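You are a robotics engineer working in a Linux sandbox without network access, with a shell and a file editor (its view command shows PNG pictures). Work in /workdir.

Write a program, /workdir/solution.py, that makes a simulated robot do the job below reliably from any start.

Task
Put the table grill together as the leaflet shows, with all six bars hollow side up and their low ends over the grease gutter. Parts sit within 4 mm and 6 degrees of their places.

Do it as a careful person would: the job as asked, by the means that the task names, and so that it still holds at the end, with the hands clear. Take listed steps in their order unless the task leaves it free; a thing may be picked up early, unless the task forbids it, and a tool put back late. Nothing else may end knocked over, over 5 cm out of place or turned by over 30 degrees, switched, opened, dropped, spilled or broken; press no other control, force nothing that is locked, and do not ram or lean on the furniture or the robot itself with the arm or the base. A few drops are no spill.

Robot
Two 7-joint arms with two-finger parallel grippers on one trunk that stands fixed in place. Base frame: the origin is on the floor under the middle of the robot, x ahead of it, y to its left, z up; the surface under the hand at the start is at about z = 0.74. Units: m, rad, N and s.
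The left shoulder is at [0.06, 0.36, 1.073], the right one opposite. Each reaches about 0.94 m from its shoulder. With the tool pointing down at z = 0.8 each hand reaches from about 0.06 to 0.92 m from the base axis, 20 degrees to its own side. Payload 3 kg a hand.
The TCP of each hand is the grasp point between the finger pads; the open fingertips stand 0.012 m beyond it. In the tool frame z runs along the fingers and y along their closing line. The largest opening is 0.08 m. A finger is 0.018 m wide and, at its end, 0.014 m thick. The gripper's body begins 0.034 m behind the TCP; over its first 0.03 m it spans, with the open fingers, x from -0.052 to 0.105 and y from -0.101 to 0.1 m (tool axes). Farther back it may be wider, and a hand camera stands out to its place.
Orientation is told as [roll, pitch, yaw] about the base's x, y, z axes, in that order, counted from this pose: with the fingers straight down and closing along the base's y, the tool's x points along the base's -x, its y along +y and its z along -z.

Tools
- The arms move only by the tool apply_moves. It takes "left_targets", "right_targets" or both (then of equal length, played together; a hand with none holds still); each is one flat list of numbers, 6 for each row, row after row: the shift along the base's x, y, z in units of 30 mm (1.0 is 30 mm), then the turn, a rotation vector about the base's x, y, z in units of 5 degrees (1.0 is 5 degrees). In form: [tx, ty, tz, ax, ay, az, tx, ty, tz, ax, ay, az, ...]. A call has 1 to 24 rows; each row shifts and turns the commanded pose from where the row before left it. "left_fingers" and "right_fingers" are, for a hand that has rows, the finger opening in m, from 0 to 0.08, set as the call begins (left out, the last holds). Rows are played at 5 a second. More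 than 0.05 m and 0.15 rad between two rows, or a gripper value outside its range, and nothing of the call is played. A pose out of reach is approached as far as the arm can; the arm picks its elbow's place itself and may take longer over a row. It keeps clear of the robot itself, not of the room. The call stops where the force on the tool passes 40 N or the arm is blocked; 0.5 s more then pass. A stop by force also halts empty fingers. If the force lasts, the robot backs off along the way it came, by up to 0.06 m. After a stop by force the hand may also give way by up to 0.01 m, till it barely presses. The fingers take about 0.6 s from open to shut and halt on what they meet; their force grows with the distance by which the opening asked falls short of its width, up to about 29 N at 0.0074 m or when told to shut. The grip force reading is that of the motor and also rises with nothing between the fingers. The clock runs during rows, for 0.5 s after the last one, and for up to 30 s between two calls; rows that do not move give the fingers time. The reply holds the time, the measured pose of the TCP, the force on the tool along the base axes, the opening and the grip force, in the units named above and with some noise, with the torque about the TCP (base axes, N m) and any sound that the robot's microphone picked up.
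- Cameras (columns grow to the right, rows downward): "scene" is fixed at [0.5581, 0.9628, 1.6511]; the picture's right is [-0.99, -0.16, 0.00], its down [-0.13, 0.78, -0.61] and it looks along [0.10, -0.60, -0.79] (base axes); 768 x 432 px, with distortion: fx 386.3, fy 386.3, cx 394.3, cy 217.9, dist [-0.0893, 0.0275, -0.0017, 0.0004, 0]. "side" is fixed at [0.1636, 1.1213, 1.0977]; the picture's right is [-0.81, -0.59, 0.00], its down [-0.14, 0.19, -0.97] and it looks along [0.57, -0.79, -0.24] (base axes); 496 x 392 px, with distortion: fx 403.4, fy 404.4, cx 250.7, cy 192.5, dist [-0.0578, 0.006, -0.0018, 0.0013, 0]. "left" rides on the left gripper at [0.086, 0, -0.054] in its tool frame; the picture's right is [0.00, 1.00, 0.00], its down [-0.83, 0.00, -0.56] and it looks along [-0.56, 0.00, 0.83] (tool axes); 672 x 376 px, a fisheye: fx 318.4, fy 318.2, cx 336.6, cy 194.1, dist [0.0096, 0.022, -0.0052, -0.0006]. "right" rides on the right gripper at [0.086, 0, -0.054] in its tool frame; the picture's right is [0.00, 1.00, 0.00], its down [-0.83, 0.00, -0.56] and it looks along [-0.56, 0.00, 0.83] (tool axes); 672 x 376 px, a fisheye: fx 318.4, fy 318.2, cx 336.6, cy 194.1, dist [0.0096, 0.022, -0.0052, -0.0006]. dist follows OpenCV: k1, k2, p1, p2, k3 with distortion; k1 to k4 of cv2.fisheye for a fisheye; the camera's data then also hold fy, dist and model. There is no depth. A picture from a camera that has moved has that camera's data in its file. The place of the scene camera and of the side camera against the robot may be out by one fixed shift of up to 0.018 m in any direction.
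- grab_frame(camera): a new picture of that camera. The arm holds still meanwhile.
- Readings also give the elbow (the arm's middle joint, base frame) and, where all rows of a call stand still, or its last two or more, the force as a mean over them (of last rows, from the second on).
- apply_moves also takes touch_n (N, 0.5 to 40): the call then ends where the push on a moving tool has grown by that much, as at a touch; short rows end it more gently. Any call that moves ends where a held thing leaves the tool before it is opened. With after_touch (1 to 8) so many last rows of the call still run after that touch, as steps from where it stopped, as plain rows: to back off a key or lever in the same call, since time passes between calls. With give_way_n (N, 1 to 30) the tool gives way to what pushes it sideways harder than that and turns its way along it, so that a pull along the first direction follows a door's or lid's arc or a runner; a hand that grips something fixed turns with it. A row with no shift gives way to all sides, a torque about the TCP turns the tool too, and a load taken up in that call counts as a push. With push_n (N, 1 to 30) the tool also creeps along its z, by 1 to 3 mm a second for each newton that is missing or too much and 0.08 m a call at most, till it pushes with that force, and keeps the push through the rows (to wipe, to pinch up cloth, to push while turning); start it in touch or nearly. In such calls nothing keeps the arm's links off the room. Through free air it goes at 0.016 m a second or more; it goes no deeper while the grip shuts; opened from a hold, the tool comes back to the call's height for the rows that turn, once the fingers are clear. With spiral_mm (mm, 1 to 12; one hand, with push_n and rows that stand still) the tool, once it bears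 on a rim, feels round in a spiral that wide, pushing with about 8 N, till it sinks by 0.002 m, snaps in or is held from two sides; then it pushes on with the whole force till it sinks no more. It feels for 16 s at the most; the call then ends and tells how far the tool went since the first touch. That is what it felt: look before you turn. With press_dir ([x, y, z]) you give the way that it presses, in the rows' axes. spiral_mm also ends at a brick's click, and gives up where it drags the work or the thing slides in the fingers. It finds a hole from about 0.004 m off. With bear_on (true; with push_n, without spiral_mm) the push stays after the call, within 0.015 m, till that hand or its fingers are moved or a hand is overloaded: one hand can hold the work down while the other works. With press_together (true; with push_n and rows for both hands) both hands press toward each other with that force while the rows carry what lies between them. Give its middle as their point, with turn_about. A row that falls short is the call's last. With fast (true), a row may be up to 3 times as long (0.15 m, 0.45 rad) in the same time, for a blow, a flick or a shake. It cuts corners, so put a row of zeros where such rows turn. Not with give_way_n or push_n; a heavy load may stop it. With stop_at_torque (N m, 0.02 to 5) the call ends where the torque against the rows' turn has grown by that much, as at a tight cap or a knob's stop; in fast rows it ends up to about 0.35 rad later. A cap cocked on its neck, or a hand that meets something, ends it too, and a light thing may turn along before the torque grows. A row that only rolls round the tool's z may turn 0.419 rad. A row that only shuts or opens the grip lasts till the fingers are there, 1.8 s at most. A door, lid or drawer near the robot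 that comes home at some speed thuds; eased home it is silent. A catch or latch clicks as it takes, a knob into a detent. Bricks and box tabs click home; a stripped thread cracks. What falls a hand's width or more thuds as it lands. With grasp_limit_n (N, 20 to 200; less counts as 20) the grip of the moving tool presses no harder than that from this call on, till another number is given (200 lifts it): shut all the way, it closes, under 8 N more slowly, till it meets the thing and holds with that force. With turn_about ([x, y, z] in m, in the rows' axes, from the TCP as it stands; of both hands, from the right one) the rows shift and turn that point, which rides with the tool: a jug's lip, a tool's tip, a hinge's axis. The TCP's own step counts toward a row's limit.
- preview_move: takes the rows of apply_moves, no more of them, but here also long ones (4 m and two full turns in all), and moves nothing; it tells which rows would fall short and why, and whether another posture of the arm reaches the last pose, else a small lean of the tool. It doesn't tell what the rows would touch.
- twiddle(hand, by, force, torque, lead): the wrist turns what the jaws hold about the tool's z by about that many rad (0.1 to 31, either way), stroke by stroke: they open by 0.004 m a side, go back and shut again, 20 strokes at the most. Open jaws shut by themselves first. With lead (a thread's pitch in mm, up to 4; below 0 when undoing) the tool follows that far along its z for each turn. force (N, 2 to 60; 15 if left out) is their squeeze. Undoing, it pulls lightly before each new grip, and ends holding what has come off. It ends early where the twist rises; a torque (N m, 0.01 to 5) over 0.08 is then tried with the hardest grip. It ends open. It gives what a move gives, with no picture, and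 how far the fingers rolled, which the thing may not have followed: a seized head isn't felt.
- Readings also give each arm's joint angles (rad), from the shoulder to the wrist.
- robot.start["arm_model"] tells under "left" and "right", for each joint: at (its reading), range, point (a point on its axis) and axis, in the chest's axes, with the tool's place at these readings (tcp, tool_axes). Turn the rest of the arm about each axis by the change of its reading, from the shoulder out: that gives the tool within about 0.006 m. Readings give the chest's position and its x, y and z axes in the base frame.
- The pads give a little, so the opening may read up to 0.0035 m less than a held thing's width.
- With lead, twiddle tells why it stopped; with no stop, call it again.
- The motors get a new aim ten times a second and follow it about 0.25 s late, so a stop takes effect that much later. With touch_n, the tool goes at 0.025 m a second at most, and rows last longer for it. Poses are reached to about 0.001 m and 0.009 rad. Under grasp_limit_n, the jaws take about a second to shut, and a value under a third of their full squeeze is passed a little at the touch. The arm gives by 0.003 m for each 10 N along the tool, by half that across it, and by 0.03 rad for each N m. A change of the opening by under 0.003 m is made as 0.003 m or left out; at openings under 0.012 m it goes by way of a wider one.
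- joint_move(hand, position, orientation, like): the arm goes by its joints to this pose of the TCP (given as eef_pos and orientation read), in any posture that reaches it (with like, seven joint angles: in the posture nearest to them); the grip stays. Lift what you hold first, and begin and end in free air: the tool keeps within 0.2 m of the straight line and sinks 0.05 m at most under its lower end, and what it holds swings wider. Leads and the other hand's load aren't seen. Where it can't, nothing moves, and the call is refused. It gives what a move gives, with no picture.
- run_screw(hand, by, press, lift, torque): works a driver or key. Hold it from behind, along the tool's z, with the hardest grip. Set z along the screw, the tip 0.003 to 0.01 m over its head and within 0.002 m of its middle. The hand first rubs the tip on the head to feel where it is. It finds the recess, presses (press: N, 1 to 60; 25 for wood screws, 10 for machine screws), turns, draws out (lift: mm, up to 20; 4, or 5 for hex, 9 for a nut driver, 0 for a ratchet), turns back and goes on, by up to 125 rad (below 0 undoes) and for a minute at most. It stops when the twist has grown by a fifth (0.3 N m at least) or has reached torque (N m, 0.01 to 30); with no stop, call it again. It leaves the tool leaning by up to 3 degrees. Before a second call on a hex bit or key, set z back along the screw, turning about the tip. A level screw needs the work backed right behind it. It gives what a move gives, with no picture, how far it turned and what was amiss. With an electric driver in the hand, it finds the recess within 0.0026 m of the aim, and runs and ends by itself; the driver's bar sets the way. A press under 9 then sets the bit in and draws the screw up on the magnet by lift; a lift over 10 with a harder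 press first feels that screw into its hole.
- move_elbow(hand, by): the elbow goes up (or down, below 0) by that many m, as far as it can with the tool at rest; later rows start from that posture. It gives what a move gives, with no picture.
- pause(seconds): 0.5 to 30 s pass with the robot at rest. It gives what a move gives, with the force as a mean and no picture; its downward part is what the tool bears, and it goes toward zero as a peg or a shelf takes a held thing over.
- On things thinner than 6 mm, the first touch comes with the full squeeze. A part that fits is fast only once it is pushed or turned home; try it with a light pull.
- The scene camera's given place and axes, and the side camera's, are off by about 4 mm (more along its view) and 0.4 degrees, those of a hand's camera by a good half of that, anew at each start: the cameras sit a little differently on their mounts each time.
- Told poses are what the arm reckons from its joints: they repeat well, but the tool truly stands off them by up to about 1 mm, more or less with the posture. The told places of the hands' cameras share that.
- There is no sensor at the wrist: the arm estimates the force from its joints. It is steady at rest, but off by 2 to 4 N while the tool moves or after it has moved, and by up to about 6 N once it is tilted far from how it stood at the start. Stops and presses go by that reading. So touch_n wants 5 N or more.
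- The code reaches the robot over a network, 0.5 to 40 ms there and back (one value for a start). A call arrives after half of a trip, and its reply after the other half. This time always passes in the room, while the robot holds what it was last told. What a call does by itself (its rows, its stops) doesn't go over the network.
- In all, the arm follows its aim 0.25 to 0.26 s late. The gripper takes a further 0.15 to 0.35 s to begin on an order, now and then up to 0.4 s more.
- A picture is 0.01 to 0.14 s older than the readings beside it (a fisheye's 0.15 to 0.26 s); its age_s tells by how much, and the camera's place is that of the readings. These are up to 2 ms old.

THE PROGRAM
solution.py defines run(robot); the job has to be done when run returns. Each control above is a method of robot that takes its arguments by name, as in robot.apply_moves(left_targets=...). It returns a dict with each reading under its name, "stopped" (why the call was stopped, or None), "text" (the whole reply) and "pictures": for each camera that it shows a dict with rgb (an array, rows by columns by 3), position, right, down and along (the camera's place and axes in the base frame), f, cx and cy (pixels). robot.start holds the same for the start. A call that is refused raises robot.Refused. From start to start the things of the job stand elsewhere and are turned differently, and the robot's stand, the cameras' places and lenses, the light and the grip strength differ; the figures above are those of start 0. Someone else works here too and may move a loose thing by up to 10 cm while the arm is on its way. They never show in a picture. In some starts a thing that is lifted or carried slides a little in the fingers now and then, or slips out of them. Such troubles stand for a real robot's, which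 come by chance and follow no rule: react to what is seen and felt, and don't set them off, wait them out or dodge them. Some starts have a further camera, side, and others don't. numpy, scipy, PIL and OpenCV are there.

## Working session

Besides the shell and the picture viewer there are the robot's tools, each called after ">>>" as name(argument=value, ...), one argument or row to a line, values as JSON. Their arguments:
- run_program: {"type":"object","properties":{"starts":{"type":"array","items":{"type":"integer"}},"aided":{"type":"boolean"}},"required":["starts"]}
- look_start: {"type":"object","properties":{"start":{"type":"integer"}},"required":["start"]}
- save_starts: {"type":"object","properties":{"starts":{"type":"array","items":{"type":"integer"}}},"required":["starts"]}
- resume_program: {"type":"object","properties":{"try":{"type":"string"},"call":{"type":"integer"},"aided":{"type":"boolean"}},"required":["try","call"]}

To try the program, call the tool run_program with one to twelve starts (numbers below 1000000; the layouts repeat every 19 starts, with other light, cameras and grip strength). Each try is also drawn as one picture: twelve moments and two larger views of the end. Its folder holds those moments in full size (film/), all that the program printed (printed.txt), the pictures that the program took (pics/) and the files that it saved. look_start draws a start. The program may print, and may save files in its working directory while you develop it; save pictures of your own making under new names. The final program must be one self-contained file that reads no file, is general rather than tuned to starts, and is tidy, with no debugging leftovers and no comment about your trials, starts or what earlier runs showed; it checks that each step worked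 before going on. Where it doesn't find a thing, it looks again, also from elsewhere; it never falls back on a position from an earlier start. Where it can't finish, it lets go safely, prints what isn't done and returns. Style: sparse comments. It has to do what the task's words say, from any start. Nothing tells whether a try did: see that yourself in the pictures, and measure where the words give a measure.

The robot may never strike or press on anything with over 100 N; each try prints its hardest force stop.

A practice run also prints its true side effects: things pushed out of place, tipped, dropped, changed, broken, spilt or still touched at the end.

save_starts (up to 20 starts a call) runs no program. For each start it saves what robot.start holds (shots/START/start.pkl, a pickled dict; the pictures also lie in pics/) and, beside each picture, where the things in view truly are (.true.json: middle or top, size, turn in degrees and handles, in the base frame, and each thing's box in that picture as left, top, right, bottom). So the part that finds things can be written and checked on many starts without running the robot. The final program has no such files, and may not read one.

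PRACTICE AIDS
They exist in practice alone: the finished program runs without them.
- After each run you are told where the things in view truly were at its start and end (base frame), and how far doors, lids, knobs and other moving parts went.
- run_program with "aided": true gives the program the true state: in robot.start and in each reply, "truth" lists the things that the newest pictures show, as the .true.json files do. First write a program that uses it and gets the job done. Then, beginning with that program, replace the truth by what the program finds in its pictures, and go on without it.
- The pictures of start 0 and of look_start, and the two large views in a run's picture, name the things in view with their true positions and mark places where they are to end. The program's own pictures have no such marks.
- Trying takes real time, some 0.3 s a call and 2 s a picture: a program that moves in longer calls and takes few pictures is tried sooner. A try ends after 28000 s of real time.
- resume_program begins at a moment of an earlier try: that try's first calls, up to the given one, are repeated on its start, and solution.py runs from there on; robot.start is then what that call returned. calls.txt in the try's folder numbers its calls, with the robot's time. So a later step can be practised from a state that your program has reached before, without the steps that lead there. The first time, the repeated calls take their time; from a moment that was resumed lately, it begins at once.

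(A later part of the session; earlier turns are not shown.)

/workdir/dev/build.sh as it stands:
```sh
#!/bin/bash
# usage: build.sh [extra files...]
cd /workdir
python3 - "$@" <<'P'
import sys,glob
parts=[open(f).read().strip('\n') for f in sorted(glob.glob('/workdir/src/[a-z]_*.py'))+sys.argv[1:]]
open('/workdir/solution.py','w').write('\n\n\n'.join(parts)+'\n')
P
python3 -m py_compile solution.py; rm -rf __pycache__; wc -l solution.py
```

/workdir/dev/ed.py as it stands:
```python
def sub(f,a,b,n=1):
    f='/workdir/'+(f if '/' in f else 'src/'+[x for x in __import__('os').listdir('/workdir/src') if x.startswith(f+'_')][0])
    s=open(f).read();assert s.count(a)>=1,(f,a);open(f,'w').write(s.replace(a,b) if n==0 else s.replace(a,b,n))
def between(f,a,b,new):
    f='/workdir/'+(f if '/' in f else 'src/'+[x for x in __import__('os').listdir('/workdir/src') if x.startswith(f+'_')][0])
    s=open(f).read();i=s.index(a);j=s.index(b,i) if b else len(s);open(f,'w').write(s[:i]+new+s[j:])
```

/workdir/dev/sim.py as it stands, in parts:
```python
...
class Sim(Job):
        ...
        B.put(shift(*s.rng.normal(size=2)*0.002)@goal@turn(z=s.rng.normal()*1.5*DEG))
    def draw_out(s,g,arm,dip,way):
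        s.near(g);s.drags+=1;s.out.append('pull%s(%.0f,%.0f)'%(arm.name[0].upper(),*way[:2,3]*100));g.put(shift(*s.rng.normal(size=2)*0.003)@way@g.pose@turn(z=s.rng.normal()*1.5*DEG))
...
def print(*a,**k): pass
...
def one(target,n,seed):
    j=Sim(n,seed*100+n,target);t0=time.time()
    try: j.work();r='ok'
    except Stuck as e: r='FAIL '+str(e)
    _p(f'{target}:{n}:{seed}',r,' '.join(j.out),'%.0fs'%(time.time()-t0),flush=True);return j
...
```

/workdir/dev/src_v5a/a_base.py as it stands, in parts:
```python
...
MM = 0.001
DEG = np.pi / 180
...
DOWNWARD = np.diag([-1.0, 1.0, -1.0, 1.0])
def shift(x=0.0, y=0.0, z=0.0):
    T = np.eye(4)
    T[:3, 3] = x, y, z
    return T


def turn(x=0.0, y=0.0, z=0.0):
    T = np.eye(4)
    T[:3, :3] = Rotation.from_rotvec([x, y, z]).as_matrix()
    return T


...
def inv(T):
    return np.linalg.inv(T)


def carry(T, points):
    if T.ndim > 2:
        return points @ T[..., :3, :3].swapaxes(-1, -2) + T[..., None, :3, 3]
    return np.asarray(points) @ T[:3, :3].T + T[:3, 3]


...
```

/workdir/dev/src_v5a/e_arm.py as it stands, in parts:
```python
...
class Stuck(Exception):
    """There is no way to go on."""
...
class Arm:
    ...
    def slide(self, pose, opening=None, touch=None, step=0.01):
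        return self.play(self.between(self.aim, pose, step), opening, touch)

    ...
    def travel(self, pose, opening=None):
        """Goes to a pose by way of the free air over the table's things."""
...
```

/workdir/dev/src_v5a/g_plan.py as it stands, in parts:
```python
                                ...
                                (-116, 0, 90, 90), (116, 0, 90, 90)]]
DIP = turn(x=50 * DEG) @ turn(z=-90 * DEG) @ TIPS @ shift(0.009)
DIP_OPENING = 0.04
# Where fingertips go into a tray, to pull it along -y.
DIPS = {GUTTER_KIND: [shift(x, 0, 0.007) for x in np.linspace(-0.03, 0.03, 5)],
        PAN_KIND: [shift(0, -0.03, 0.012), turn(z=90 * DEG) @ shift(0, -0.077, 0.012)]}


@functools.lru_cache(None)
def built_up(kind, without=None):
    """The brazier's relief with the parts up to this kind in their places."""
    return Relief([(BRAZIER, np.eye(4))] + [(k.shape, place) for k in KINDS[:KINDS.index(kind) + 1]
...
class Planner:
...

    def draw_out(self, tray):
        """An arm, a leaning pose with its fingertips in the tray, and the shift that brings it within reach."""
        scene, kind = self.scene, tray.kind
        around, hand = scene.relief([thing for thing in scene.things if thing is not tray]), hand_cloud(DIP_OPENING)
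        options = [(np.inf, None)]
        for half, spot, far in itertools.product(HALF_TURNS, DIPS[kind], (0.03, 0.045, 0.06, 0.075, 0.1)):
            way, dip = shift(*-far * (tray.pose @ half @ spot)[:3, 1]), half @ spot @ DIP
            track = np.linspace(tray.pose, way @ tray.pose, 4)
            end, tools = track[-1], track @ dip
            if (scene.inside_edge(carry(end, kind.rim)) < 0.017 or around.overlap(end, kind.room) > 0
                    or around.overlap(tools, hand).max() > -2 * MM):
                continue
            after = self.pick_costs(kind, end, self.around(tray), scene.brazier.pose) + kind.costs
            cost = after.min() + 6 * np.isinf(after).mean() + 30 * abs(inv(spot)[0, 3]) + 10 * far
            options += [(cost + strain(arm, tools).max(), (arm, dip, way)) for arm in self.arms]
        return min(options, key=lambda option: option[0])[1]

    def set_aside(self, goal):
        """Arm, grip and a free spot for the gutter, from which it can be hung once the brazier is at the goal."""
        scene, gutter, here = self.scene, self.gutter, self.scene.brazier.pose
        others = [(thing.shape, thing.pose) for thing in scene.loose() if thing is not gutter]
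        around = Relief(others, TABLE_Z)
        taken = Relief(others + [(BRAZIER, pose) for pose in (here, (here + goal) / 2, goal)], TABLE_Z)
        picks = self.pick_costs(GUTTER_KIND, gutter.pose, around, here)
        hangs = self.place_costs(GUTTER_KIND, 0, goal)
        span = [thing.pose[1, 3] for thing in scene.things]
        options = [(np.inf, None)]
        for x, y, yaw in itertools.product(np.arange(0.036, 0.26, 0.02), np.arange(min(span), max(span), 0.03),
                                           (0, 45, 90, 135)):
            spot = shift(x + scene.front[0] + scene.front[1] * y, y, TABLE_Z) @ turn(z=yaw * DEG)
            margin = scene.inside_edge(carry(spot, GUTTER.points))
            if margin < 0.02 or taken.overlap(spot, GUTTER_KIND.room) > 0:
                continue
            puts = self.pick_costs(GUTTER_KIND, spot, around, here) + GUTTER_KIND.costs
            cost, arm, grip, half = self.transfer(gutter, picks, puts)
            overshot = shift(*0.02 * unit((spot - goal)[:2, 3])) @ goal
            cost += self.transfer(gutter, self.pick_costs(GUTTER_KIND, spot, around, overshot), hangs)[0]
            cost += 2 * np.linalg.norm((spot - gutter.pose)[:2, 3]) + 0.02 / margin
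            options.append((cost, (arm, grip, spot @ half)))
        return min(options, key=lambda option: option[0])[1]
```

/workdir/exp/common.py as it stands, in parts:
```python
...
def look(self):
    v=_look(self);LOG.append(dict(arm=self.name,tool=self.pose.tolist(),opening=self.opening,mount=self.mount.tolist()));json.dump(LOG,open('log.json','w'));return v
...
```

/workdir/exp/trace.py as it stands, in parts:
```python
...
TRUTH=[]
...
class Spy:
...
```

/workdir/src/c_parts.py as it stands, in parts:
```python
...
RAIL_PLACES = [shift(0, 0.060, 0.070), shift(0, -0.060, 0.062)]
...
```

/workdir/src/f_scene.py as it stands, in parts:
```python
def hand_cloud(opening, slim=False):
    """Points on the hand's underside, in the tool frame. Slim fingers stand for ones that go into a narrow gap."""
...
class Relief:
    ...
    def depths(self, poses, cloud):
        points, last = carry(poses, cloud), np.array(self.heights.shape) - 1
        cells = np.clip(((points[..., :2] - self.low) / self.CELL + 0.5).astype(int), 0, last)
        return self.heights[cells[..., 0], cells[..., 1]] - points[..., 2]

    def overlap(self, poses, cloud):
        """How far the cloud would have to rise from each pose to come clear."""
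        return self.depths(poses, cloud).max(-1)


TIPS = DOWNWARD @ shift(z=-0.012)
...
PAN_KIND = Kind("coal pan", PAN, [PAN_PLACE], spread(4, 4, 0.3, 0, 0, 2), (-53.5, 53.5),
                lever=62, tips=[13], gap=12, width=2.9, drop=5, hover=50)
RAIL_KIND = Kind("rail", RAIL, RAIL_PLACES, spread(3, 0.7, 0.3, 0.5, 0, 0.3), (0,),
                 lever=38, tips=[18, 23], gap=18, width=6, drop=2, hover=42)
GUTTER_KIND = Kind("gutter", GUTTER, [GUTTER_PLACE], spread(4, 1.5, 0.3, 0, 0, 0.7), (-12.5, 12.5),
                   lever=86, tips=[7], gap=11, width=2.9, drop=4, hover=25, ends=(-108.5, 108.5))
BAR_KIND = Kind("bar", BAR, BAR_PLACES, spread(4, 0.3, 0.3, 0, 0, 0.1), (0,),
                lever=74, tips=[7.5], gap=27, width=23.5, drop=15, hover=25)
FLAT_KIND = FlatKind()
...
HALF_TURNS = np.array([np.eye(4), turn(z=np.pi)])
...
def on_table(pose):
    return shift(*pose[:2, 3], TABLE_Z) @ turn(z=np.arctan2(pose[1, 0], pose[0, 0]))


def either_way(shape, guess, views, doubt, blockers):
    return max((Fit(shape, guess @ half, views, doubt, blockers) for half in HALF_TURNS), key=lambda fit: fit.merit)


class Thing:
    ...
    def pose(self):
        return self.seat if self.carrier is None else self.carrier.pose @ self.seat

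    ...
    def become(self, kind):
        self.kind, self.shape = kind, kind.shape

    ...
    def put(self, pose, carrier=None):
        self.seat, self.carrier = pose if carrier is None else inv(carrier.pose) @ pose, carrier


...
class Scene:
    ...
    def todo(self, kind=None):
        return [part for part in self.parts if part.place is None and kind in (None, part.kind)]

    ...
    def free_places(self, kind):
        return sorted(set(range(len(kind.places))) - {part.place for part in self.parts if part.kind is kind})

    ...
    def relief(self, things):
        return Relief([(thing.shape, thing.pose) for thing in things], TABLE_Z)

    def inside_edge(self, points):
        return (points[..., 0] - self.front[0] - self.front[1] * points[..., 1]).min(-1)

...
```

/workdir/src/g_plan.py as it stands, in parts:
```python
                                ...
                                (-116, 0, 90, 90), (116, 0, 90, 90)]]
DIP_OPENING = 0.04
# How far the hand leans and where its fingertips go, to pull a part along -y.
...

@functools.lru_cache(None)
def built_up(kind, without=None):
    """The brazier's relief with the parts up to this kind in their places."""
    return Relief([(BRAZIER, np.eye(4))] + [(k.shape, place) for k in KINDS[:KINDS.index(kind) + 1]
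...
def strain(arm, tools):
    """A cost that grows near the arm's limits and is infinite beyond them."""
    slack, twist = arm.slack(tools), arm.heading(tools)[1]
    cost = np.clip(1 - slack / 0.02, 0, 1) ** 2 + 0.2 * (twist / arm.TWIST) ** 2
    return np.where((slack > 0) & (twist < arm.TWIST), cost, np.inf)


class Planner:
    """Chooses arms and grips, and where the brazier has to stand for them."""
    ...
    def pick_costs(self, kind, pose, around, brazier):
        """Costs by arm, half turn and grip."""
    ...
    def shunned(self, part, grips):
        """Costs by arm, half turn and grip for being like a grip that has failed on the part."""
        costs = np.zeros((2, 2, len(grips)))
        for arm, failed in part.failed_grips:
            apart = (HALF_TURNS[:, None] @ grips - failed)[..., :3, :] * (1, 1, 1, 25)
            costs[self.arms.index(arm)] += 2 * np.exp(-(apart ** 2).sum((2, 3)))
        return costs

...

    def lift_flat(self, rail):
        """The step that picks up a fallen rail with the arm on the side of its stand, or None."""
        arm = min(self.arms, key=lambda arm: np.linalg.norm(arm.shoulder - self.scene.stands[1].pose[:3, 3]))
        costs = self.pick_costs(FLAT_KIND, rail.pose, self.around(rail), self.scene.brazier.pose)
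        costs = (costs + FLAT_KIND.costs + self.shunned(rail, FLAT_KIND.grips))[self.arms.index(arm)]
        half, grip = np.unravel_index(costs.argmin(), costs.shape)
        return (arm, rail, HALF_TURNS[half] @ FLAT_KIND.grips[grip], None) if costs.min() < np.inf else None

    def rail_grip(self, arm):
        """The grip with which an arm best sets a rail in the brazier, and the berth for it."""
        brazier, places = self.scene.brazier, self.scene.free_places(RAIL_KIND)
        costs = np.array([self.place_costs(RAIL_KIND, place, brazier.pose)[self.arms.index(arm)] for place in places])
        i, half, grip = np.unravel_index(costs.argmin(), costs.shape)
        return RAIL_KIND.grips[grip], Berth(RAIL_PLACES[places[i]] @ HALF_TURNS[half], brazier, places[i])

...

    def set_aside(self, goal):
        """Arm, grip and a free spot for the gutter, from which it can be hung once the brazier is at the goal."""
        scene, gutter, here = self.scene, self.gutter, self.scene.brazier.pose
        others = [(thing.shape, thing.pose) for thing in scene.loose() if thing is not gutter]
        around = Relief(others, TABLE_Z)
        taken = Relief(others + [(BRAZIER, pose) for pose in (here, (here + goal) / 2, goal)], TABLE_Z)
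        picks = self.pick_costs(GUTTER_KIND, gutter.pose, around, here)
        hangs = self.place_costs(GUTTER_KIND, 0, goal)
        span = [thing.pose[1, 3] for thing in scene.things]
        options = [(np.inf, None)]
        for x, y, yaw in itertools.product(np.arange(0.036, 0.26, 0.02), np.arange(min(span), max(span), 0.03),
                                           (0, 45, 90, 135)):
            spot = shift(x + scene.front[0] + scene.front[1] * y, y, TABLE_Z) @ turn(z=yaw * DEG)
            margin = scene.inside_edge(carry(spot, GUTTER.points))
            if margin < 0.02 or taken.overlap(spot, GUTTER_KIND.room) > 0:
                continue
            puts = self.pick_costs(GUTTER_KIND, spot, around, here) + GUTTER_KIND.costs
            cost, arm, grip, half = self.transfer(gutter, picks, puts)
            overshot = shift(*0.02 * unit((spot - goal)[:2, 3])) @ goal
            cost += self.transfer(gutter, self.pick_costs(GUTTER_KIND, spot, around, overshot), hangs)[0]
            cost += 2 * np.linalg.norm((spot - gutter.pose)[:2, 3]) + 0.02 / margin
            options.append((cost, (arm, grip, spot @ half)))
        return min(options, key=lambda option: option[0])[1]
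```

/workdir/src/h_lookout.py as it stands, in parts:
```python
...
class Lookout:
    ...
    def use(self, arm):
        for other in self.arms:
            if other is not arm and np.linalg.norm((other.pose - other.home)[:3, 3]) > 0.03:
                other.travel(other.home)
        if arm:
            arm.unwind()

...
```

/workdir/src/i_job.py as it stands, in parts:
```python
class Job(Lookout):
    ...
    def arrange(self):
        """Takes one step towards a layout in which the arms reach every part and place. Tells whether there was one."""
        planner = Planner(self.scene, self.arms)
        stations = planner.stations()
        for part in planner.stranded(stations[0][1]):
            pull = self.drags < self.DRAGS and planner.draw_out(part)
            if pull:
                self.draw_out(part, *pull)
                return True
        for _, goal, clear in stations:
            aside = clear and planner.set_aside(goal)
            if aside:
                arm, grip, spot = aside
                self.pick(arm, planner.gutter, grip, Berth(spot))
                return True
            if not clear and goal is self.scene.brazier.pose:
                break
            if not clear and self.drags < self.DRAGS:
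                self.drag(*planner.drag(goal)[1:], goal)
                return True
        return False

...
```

View /workdir/dev/m1.png

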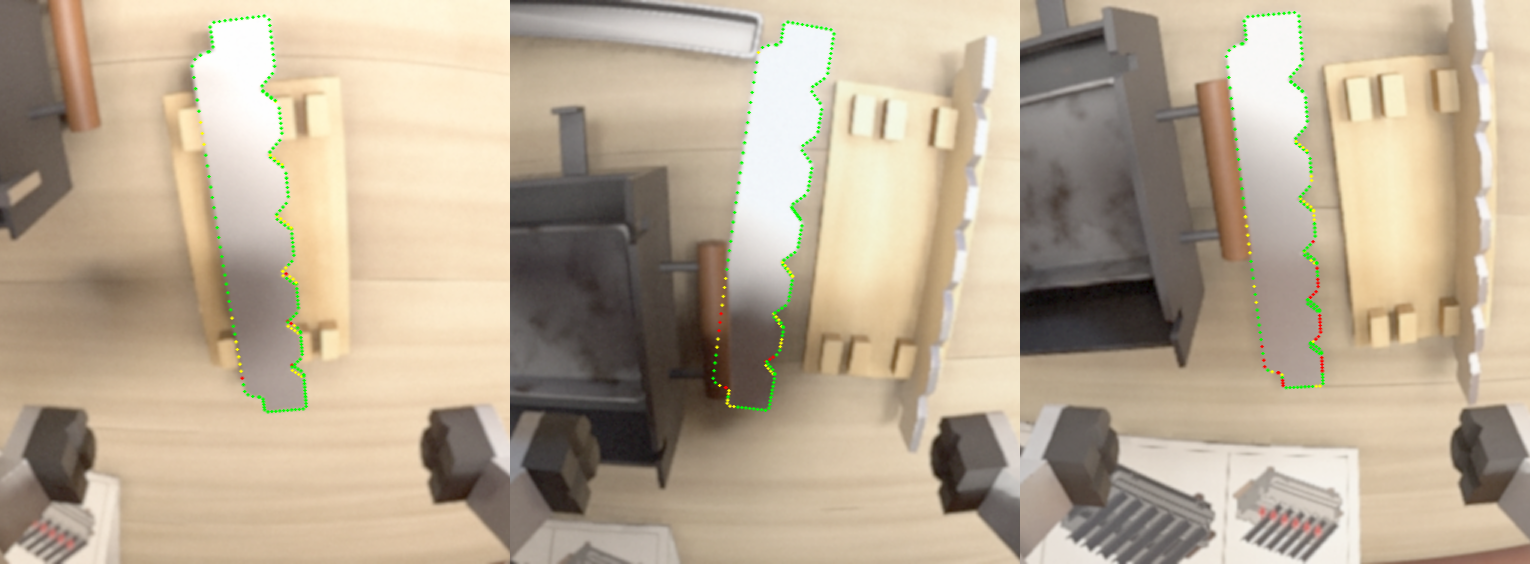

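```bash
cd /workdir; cat > exp/x18.py <<'E'
def run(robot):
    spy=Spy(robot);job=Job(spy);L,R=job.arms
    def rail():
        L.look();c=[t for t in TRUTH[0] if 'rail' in t['name'] and t['tilt']>45];return c[0] if c else None
    L.travel(shift(0.7,0.39,0.95)@DOWNWARD,0.04);t=rail()
    for depth,opening,x in ((0.002,0.04,-0.03),(0.003,0.04,-0.03),(0.005,0.04,-0.03),(0.003,0.0,-0.03)):
        flat=shift(*t['centre'])@turn(z=t['yaw']*DEG);dip=flat@shift(x,0,0.003)@turn(z=-90*DEG)@TIPS
        L.travel(shift(z=0.02)@dip,opening);L.slide(shift(z=-depth)@dip,step=0.004);F=FORCE['left'].copy()
        way=shift(*-0.05*flat[:3,0]);ok=L.slide(way@shift(z=-depth)@dip,step=0.004);F2=FORCE['left'].copy()
        L.slide(shift(z=0.06)@L.aim);n=rail()
        print(depth,opening,ok,F,F2,'moved',((np.array(n['centre'])-t['centre'])@flat[:3,:3]/MM).round(1),n['yaw']);t=n
    job.use(None)
E
dev/build.sh exp/common.py exp/trace.py exp/fresh.py exp/x18.py; tail -2 runs/058_start152/calls.txt
```

```text
1780 solution.py
145 295.3 s grab_frame
146 298.9 s apply_moves
```

>>> resume_program(
  try="058_start152",
  call=85,
  aided=true,
)

```text
start 152: the program crashed; ended at 211 s after 13 calls; force stops 1, the hardest at 40 N; side effects: grill box is still touched; picture: runs/059_start152/film.png
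truly, at the start (base frame, m): table brazier middle [0.767, 0.216, 0.789], turned -84.0 degrees; coal pan middle [0.732, 0.678, 0.754], turned 143.0 degrees; grease gutter middle [0.57, 0.243, 0.75], turned -99.0 degrees; notched rail middle [0.802, 0.503, 0.771], turned 9.0 degrees; notched rail middle [0.81, 0.454, 0.771], turned 9.0 degrees; grill bar middle [0.696, -0.001, 0.769], turned -88.0 degrees; grill bar middle [0.697, -0.041, 0.769], turned -88.0 degrees; grill bar middle [0.698, -0.081, 0.769], turned -88.0 degrees; grill bar middle [0.699, -0.121, 0.769], turned -88.0 degrees; grill bar middle [0.701, -0.161, 0.769], turned -88.0 degrees; grill bar middle [0.702, -0.201, 0.769], turned -88.0 degrees; notched block middle [0.699, -0.101, 0.754], turned -88.0 degrees
truly, at the end (base frame, m): table brazier middle [0.767, 0.214, 0.789], turned -84.0 degrees; coal pan middle [0.784, 0.217, 0.778], turned 96.0 degrees; grease gutter middle [0.57, 0.243, 0.75], turned -99.0 degrees; notched rail middle [0.802, 0.504, 0.771], turned 9.0 degrees; notched rail middle [0.78, 0.384, 0.743], turned 4.0 degrees; grill bar middle [0.696, -0.001, 0.769], turned -88.0 degrees; grill bar middle [0.697, -0.041, 0.769], turned -88.0 degrees; grill bar middle [0.698, -0.081, 0.769], turned -88.0 degrees; grill bar middle [0.699, -0.121, 0.769], turned -88.0 degrees; grill bar middle [0.701, -0.161, 0.769], turned -88.0 degrees; grill bar middle [0.702, -0.201, 0.769], turned -88.0 degrees; slotted block middle [0.806, 0.479, 0.752], turned -81.0 degrees; leaflet middle [1.103, 0.243, 0.873], turned -94.0 degrees
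0.002 0.04 True [-1.3  2.2  6.1] [4.3 0.7 6.1] moved [-40.5  -3.5   0. ] 4.0
Traceback (most recent call last):
  File "solution.py", line 1776, in run
    L.travel(shift(z=0.02)@dip,opening);L.slide(shift(z=-depth)@dip,step=0.004);F=FORCE['left'].copy()
    ~~~~~~~~^^^^^^^^^^^^^^^^^^^^^^^^^^^
  File "solution.py", line 659, in travel
    raise Trouble(f"the {self.name} hand met something")
<run_path>.Trouble: the left hand met something
```

```bash
cd /workdir/dev; cat > p3.py <<'E'
from ed import *
between('g','DIP_OPENING = ','\n\n@functools.lru_cache','''DIP = turn(x=50 * DEG) @ turn(z=-90 * DEG) @ TIPS @ shift(0.009)
DIP_OPENING = 0.04
# Where fingertips go into a tray, to pull it along -y.
DIPS = {GUTTER_KIND: [shift(x, 0, 0.007) for x in np.linspace(-0.03, 0.03, 5)],
        PAN_KIND: [shift(0, -0.03, 0.012), turn(z=90 * DEG) @ shift(0, -0.077, 0.012)]}
PRESS_OPENING = 0.012
PRESSES = np.array([shift(x, 0, FLAT_KIND.top) @ turn(z=yaw * DEG) @ turn(y=tilt * DEG) @ TIPS
                    @ shift(np.sign(tilt) * 0.009) for x in np.arange(-0.108, 0.11, 0.036)
                    for yaw in range(0, 360, 30) for tilt in (0, -15, 15, 30, 45)])
''')
between('g','    def draw_out(','    def set_aside(','''    def draw_out(self, tray):
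        """An arm, a leaning pose with its fingertips in the tray, and the shift that brings it within reach."""
        scene, kind = self.scene, tray.kind
        around, hand = scene.relief([thing for thing in scene.things if thing is not tray]), hand_cloud(DIP_OPENING)
        options = [(np.inf, None)]
        for half, spot, far in itertools.product(HALF_TURNS, DIPS[kind], (0.03, 0.045, 0.06, 0.075, 0.1)):
            way, dip = shift(*-far * (tray.pose @ half @ spot)[:3, 1]), half @ spot @ DIP
            track = np.linspace(tray.pose, way @ tray.pose, 4)
            end, tools = track[-1], track @ dip
            if (scene.inside_edge(carry(end, kind.rim)) < 0.017 or around.overlap(end, kind.room) > 0
                    or around.overlap(tools, hand).max() > -2 * MM):
                continue
            after = self.pick_costs(kind, end, self.around(tray), scene.brazier.pose) + kind.costs
            cost = after.min() + 6 * np.isinf(after).mean() + 30 * abs(inv(spot)[0, 3]) + 10 * far
            options += [(cost + strain(arm, tools).max(), (arm, dip, way)) for arm in self.arms]
        return min(options, key=lambda option: option[0])[1]

    def slide_out(self, rail):
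        """An arm, a pose with its fingertips on a fallen rail, and the shift to where the rail can be lifted."""
        scene, start, arm = self.scene, rail.pose, self.rail_arm()
        around, hand = scene.relief([thing for thing in scene.things if thing is not rail]), hand_cloud(PRESS_OPENING)
        presses = PRESSES[(around.overlap(start @ PRESSES, hand) < -2 * MM) & (strain(arm, start @ PRESSES) < np.inf)]
        hemmed = (around.depths(start, FLAT_KIND.rim) > 0).sum()
        options = [(np.inf, None)]
        for along, across in itertools.product(np.arange(-0.24, 0.25, 0.02), np.arange(-0.075, 0.08, 0.015)):
            far, way = np.hypot(along, across), shift(*on_table(start)[:2, :2] @ (along, across))
            track = np.linspace(start, way @ start, int(far / 0.025) + 2)
            if (not len(presses) or scene.inside_edge(track[-1, None, :3, 3]) < 0.05
                    or (around.depths(track, FLAT_KIND.rim) > 0).sum(1).max() > hemmed):
                continue
            short = shift(*way[:2, 3] * (1 - 0.01 / max(far, 0.01)))
            after = max(self.lift_costs(rail, move @ resting(start)).min() for move in (way, short))
            if after < np.inf:
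                tools = track[:, None] @ presses
                costs = strain(arm, tools).max(0) + 5 * (1 + presses[:, 2, 2]) + 20 * np.abs(presses[:, 0, 3])
                costs[around.overlap(tools, hand).max(0) > -2 * MM] = np.inf
                options.append((after + 20 * far + costs.min(), (arm, presses[costs.argmin()], way)))
        return min(options, key=lambda option: option[0])[1]

''')
between('g','    def lift_flat(','    def rail_grip(','''    def rail_arm(self):
        return min(self.arms, key=lambda arm: np.linalg.norm(arm.shoulder - self.scene.stands[1].pose[:3, 3]))

    def lift_costs(self, rail, pose):
        """Costs by half turn and grip of lifting a fallen rail from a pose."""
        costs = self.pick_costs(FLAT_KIND, pose, self.around(rail), self.scene.brazier.pose)
        return (costs + FLAT_KIND.costs + self.shunned(rail, FLAT_KIND.grips))[self.arms.index(self.rail_arm())]

    def lift_flat(self, rail):
        costs = self.lift_costs(rail, rail.pose)
        half, grip = np.unravel_index(costs.argmin(), costs.shape)
        return costs.min() < np.inf and (self.rail_arm(), rail, HALF_TURNS[half] @ FLAT_KIND.grips[grip], None)

''')
sub('f','''def either_way(''','''def resting(pose):
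    """Where a fallen rail ends up when it is slid off what it leans on."""
    return pose if abs(pose[2, 1]) < 0.1 else on_table(pose)


def either_way(''')
sub('i','''self.drags < self.DRAGS and planner.draw_out(part)''','''self.drags < self.DRAGS and (planner.slide_out if part.flat else planner.draw_out)(part)''')
E
python3 p3.py; cat > t63.py <<'E'
from sim import *
import sim,copy
class S2(Sim):
    def pick(s,arm,part,grip,goal):
        S=s.scene
        if part.kind is RAIL_KIND:
            side=np.sign(part.seat[1,3]);st=S.stands[1].pose;o=[]
            to=np.sign((inv(st)@S.brazier.pose)[1,3])==side
            other=[p for p in S.todo(RAIL_KIND) if p is not part];keep=[(p,p.seat,p.carrier,p.place) for p in other+[part]]
            for p in other: p.place=[i for i in S.free_places(RAIL_KIND) if i!=goal.place][0];p.seat=RAIL_PLACES[p.place];p.carrier=S.brazier
            H=lambda k:HALF_TURNS[int(k<0)]
            for name,T in (('lugs',shift(0,side*0.007,0.024)@H(-side)),('table',shift(0,side*0.084,0)@turn(z=s.rng.uniform(-4,4)*DEG)@H(-side)),('lean',shift(0,side*0.069,0.005)@H(side)@turn(x=-14*DEG))):
                part.become(FLAT_KIND);part.put(st@T);P=Planner(S,s.arms);t0=time.time()
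                if P.lift_flat(part): o.append(name+':lift')
                else:
                    r=P.slide_out(part)
                    o.append(name+':'+('NO' if not r else 'slide(%.0f,%.0f;x%.0f,t%.0f)'%(*r[2][:2,3]*100,r[1][0,3]*100,np.arccos(-r[1][2,2])/DEG))+' %.0fs'%(time.time()-t0))
            part.become(RAIL_KIND)
            for p,a,b,c in keep: p.seat,p.carrier,p.place=a,b,c
            s.out.append('\n   %s gap%.0f '%('in ' if to else 'out',(abs((inv(S.brazier.pose)@st)[0,3])-0.204)*1000)+' '.join(o)+' |')
        if part.kind is BAR_KIND: raise Stuck('-')
        super().pick(arm,part,grip,goal)
sim.Sim=S2
for n in range(int(sys.argv[1]),19,2): one('none',n,1)
E
(OMP_NUM_THREADS=1 python3 t63.py 0 > o1.txt 2>&1 &  OMP_NUM_THREADS=1 python3 t63.py 1 > o2.txt 2>&1; wait); cat o1.txt o2.txt | sed 's/FAIL -//; s/|.*//' | cut -c1-150
```

```text
none:0:1  c0L 
   in  gap53 lugs:lift table:NO 0s lean:NO 0s 
   out gap53 lugs:lift table:slide(-1,3;x-0,t0) 2s lean:slide(-3,4;x-0,t0) 2s 
none:2:1  dragL(-4,4) c0L 
   out gap24 lugs:slide(-2,1;x-0,t0) 1s table:slide(-1,3;x-0,t0) 2s lean:slide(-1,4;x-0,t0) 2s 
   in  gap24 lugs:slide(-1,4;x-0,t0) 1s table:NO 0s lean:NO 0s 
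none:4:1  c0L 
   out gap90 lugs:lift table:slide(0,3;x-0,t0) 1s lean:slide(-2,5;x-0,t0) 1s 
   in  gap90 lugs:lift table:NO 0s lean:NO 0s 
none:6:1  g-L dragL(-6,-2) c0L 
   out gap61 lugs:lift table:slide(-10,-1;x-0,t0) 0s lean:slide(-10,-1;x-0,t0) 0s 
   in  gap61 lugs:lift table:slide(-10,-1;x-3,t15) 0s lean:slide(-10,-1;x3,t15) 0s 
none:8:1  dragL(-12,-2) c0L 
   in  gap-72 lugs:lift table:slide(8,-0;x1,t15) 0s lean:slide(-10,-1;x-0,t0) 0s 
   out gap-72 lugs:lift table:slide(-2,1;x-0,t0) 2s lean:slide(-0,4;x-0,t0) 2s 
none:10:1  g-L dragL(-10,-0) c0L 
   out gap59 lugs:lift table:slide(2,3;x-0,t0) 1s lean:slide(2,5;x-0,t0) 1s 
   in  gap59 lugs:lift table:NO 0s lean:slide(16,1;x11,t45) 0s 
none:12:1  dragL(-6,2) c0L 
   out gap-3 lugs:lift table:slide(-2,1;x-0,t0) 3s lean:slide(-0,4;x-0,t0) 3s 
   in  gap-3 lugs:lift table:slide(-4,-2;x-7,t0) 0s lean:slide(-10,3;x7,t0) 0s 
none:14:1  c0L 
   out gap22 lugs:lift table:slide(-2,2;x-0,t0) 3s lean:slide(-0,4;x-0,t0) 3s 
   in  gap22 lugs:lift table:NO 0s lean:slide(-12,1;x7,t0) 0s 
none:16:1  g-L dragL(-20,2) c0L 
   out gap15 lugs:lift table:slide(2,1;x-0,t0) 1s lean:slide(0,4;x-0,t0) 1s 
   in  gap15 lugs:lift table:slide(12,-3;x4,t30) 0s lean:slide(12,-4;x-4,t30) 0s 
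none:18:1  g-L dragL(-14,-4) c0L 
   out gap85 lugs:lift table:slide(0,3;x-0,t0) 2s lean:slide(-0,4;x-0,t0) 2s 
   in  gap85 lugs:lift table:slide(16,0;x-7,t15) 0s lean:slide(16,-0;x7,t15) 0s 
none:1:1  g-R dragL(-8,-8) c0L 
   in  gap-112 lugs:lift table:slide(-2,-2;x-0,t0) 1s lean:slide(-6,-3;x-0,t0) 2s 
   out gap-112 lugs:lift table:slide(2,2;x-0,t0) 3s lean:slide(-0,4;x-0,t0) 2s 
none:3:1  g-R dragL(-10,-2) c0L 
   out gap70 lugs:lift table:slide(-2,2;x-0,t0) 2s lean:slide(-2,5;x-0,t0) 2s 
   in  gap70 lugs:lift table:slide(-4,-1;x-0,t15) 0s lean:slide(6,-3;x-1,t15) 0s 
none:5:1  g-R dragL(-18,4) c0L 
   out gap19 lugs:lift table:slide(-2,1;x-0,t0) 2s lean:slide(-1,4;x-0,t0) 2s 
   in  gap19 lugs:lift table:slide(6,-1;x3,t45) 0s lean:slide(6,-2;x-3,t45) 0s 
none:7:1  g-L dragL(-18,2) c0L 
   out gap30 lugs:lift table:slide(-2,3;x-1,t15) 0s lean:slide(-2,5;x1,t15) 0s 
   in  gap30 lugs:slide(0,3;x0,t15) 1s table:NO 0s lean:NO 0s 
none:9:1  g-L dragL(-12,-0) c0L 
   out gap29 lugs:lift table:slide(-1,3;x-0,t0) 1s lean:slide(-0,4;x-0,t0) 1s 
   in  gap29 lugs:slide(-0,1;x-0,t0) 1s table:NO 0s lean:NO 0s 
none:11:1  c0L 
   in  gap53 lugs:lift table:slide(-12,2;x-0,t45) 0s lean:slide(-12,1;x7,t0) 0s 
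   out gap53 lugs:lift table:slide(-2,2;x-0,t0) 3s lean:slide(0,4;x-0,t0) 3s 
none:13:1  dragL(-8,-4) c0L 
   in  gap80 lugs:lift table:NO 0s lean:NO 0s 
   out gap80 lugs:lift table:slide(2,2;x-0,t0) 2s lean:slide(-1,4;x-0,t0) 3s 
none:15:1  c0L 
   in  gap-109 lugs:lift table:slide(12,-0;x-0,t0) 0s lean:slide(-8,-0;x-0,t0) 1s 
   out gap-109 lugs:lift table:slide(-2,1;x-0,t0) 4s lean:slide(-0,4;x-0,t0) 3s 
none:17:1  g-L dragR(-10,-0) c0L 
   out gap38 lugs:lift table:slide(-2,1;x-0,t0) 1s lean:slide(-0,4;x-0,t0) 1s 
   in  gap38 lugs:lift table:slide(8,-1;x3,t45) 0s lean:NO 0s 
```

```bash
cd /workdir && ls src dev exp && wc -l src/* && cat dev/build.sh
```

```text
dev:
build.sh
cal_ref.pkl
cam.py
cases_b.pkl
cases_br.pkl
crop.py
ctx.sh
e1.py
ed.py
end037.txt
end042.txt
end050.txt
ends037.png
final_v1.py
final_v2.py
final_v3.py
final_v4.py
fitdims.py
grade.py
grade2.py
grips.py
leaf.npy
lib.py
m1.png
m2.png
mkcases.py
mkresume.py
mont.py
o.txt
o1.txt
o2.txt
o3.txt
overview.py
overview.txt
p1.py
p2.py
p3.py
rect.py
s1.txt
s_bra.txt
s_gut.txt
s_none.txt
s_pan.txt
show.py
sim.py
src_old
src_v3
src_v4
src_v5a
t1.py
t10.py
t11.py
t12.py
t13.py
t14.py
t15.py
t16.py
t17.py
t18.py
t19.py
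t2.py
t20.py
t21.py
t22.py
t23.py
t24.py
t25.py
t26.py
t27.py
t28.py
t29.py
t3.py
t30.py
t31.py
t32.py
t33.py
t34.py
t35.py
t36.py
t37.py
t4.py
t40.py
t41.py
t42.py
t43.py
t44.py
t45.py
t46.py
t47.py
t48.py
t49.py
t5.py
t50.py
t51.py
t52.py
t53.py
t54.py
t55.py
t56.py
t57.py
t58.py
t59.py
t6.py
t60.py
t61.py
t62.py
t63.py
t7.py
t8.py
t9.py
topmap.py
xlib.py

exp:
common.py
e1.py
fresh.py
raw1.py
state.py
trace.py
x1.py
x10.py
x11.py
x12.py
x13.py
x14.py
x15.py
x16.py
x17.py
x18.py
x2.py
x9.py

src:
a_base.py
b_shapes.py
c_parts.py
d_vision.py
e_arm.py
f_scene.py
g_plan.py
h_lookout.py
i_job.py
   55 src/a_base.py
   89 src/b_shapes.py
  129 src/c_parts.py
  274 src/d_vision.py
  133 src/e_arm.py
  236 src/f_scene.py
  309 src/g_plan.py
  142 src/h_lookout.py
  295 src/i_job.py
 1662 total
#!/bin/bash
# usage: build.sh [extra files...]
cd /workdir
python3 - "$@" <<'P'
import sys,glob
parts=[open(f).read().strip('\n') for f in sorted(glob.glob('/workdir/src/[a-z]_*.py'))+sys.argv[1:]]
open('/workdir/solution.py','w').write('\n\n\n'.join(parts)+'\n')
P
python3 -m py_compile solution.py; rm -rf __pycache__; wc -l solution.py
```

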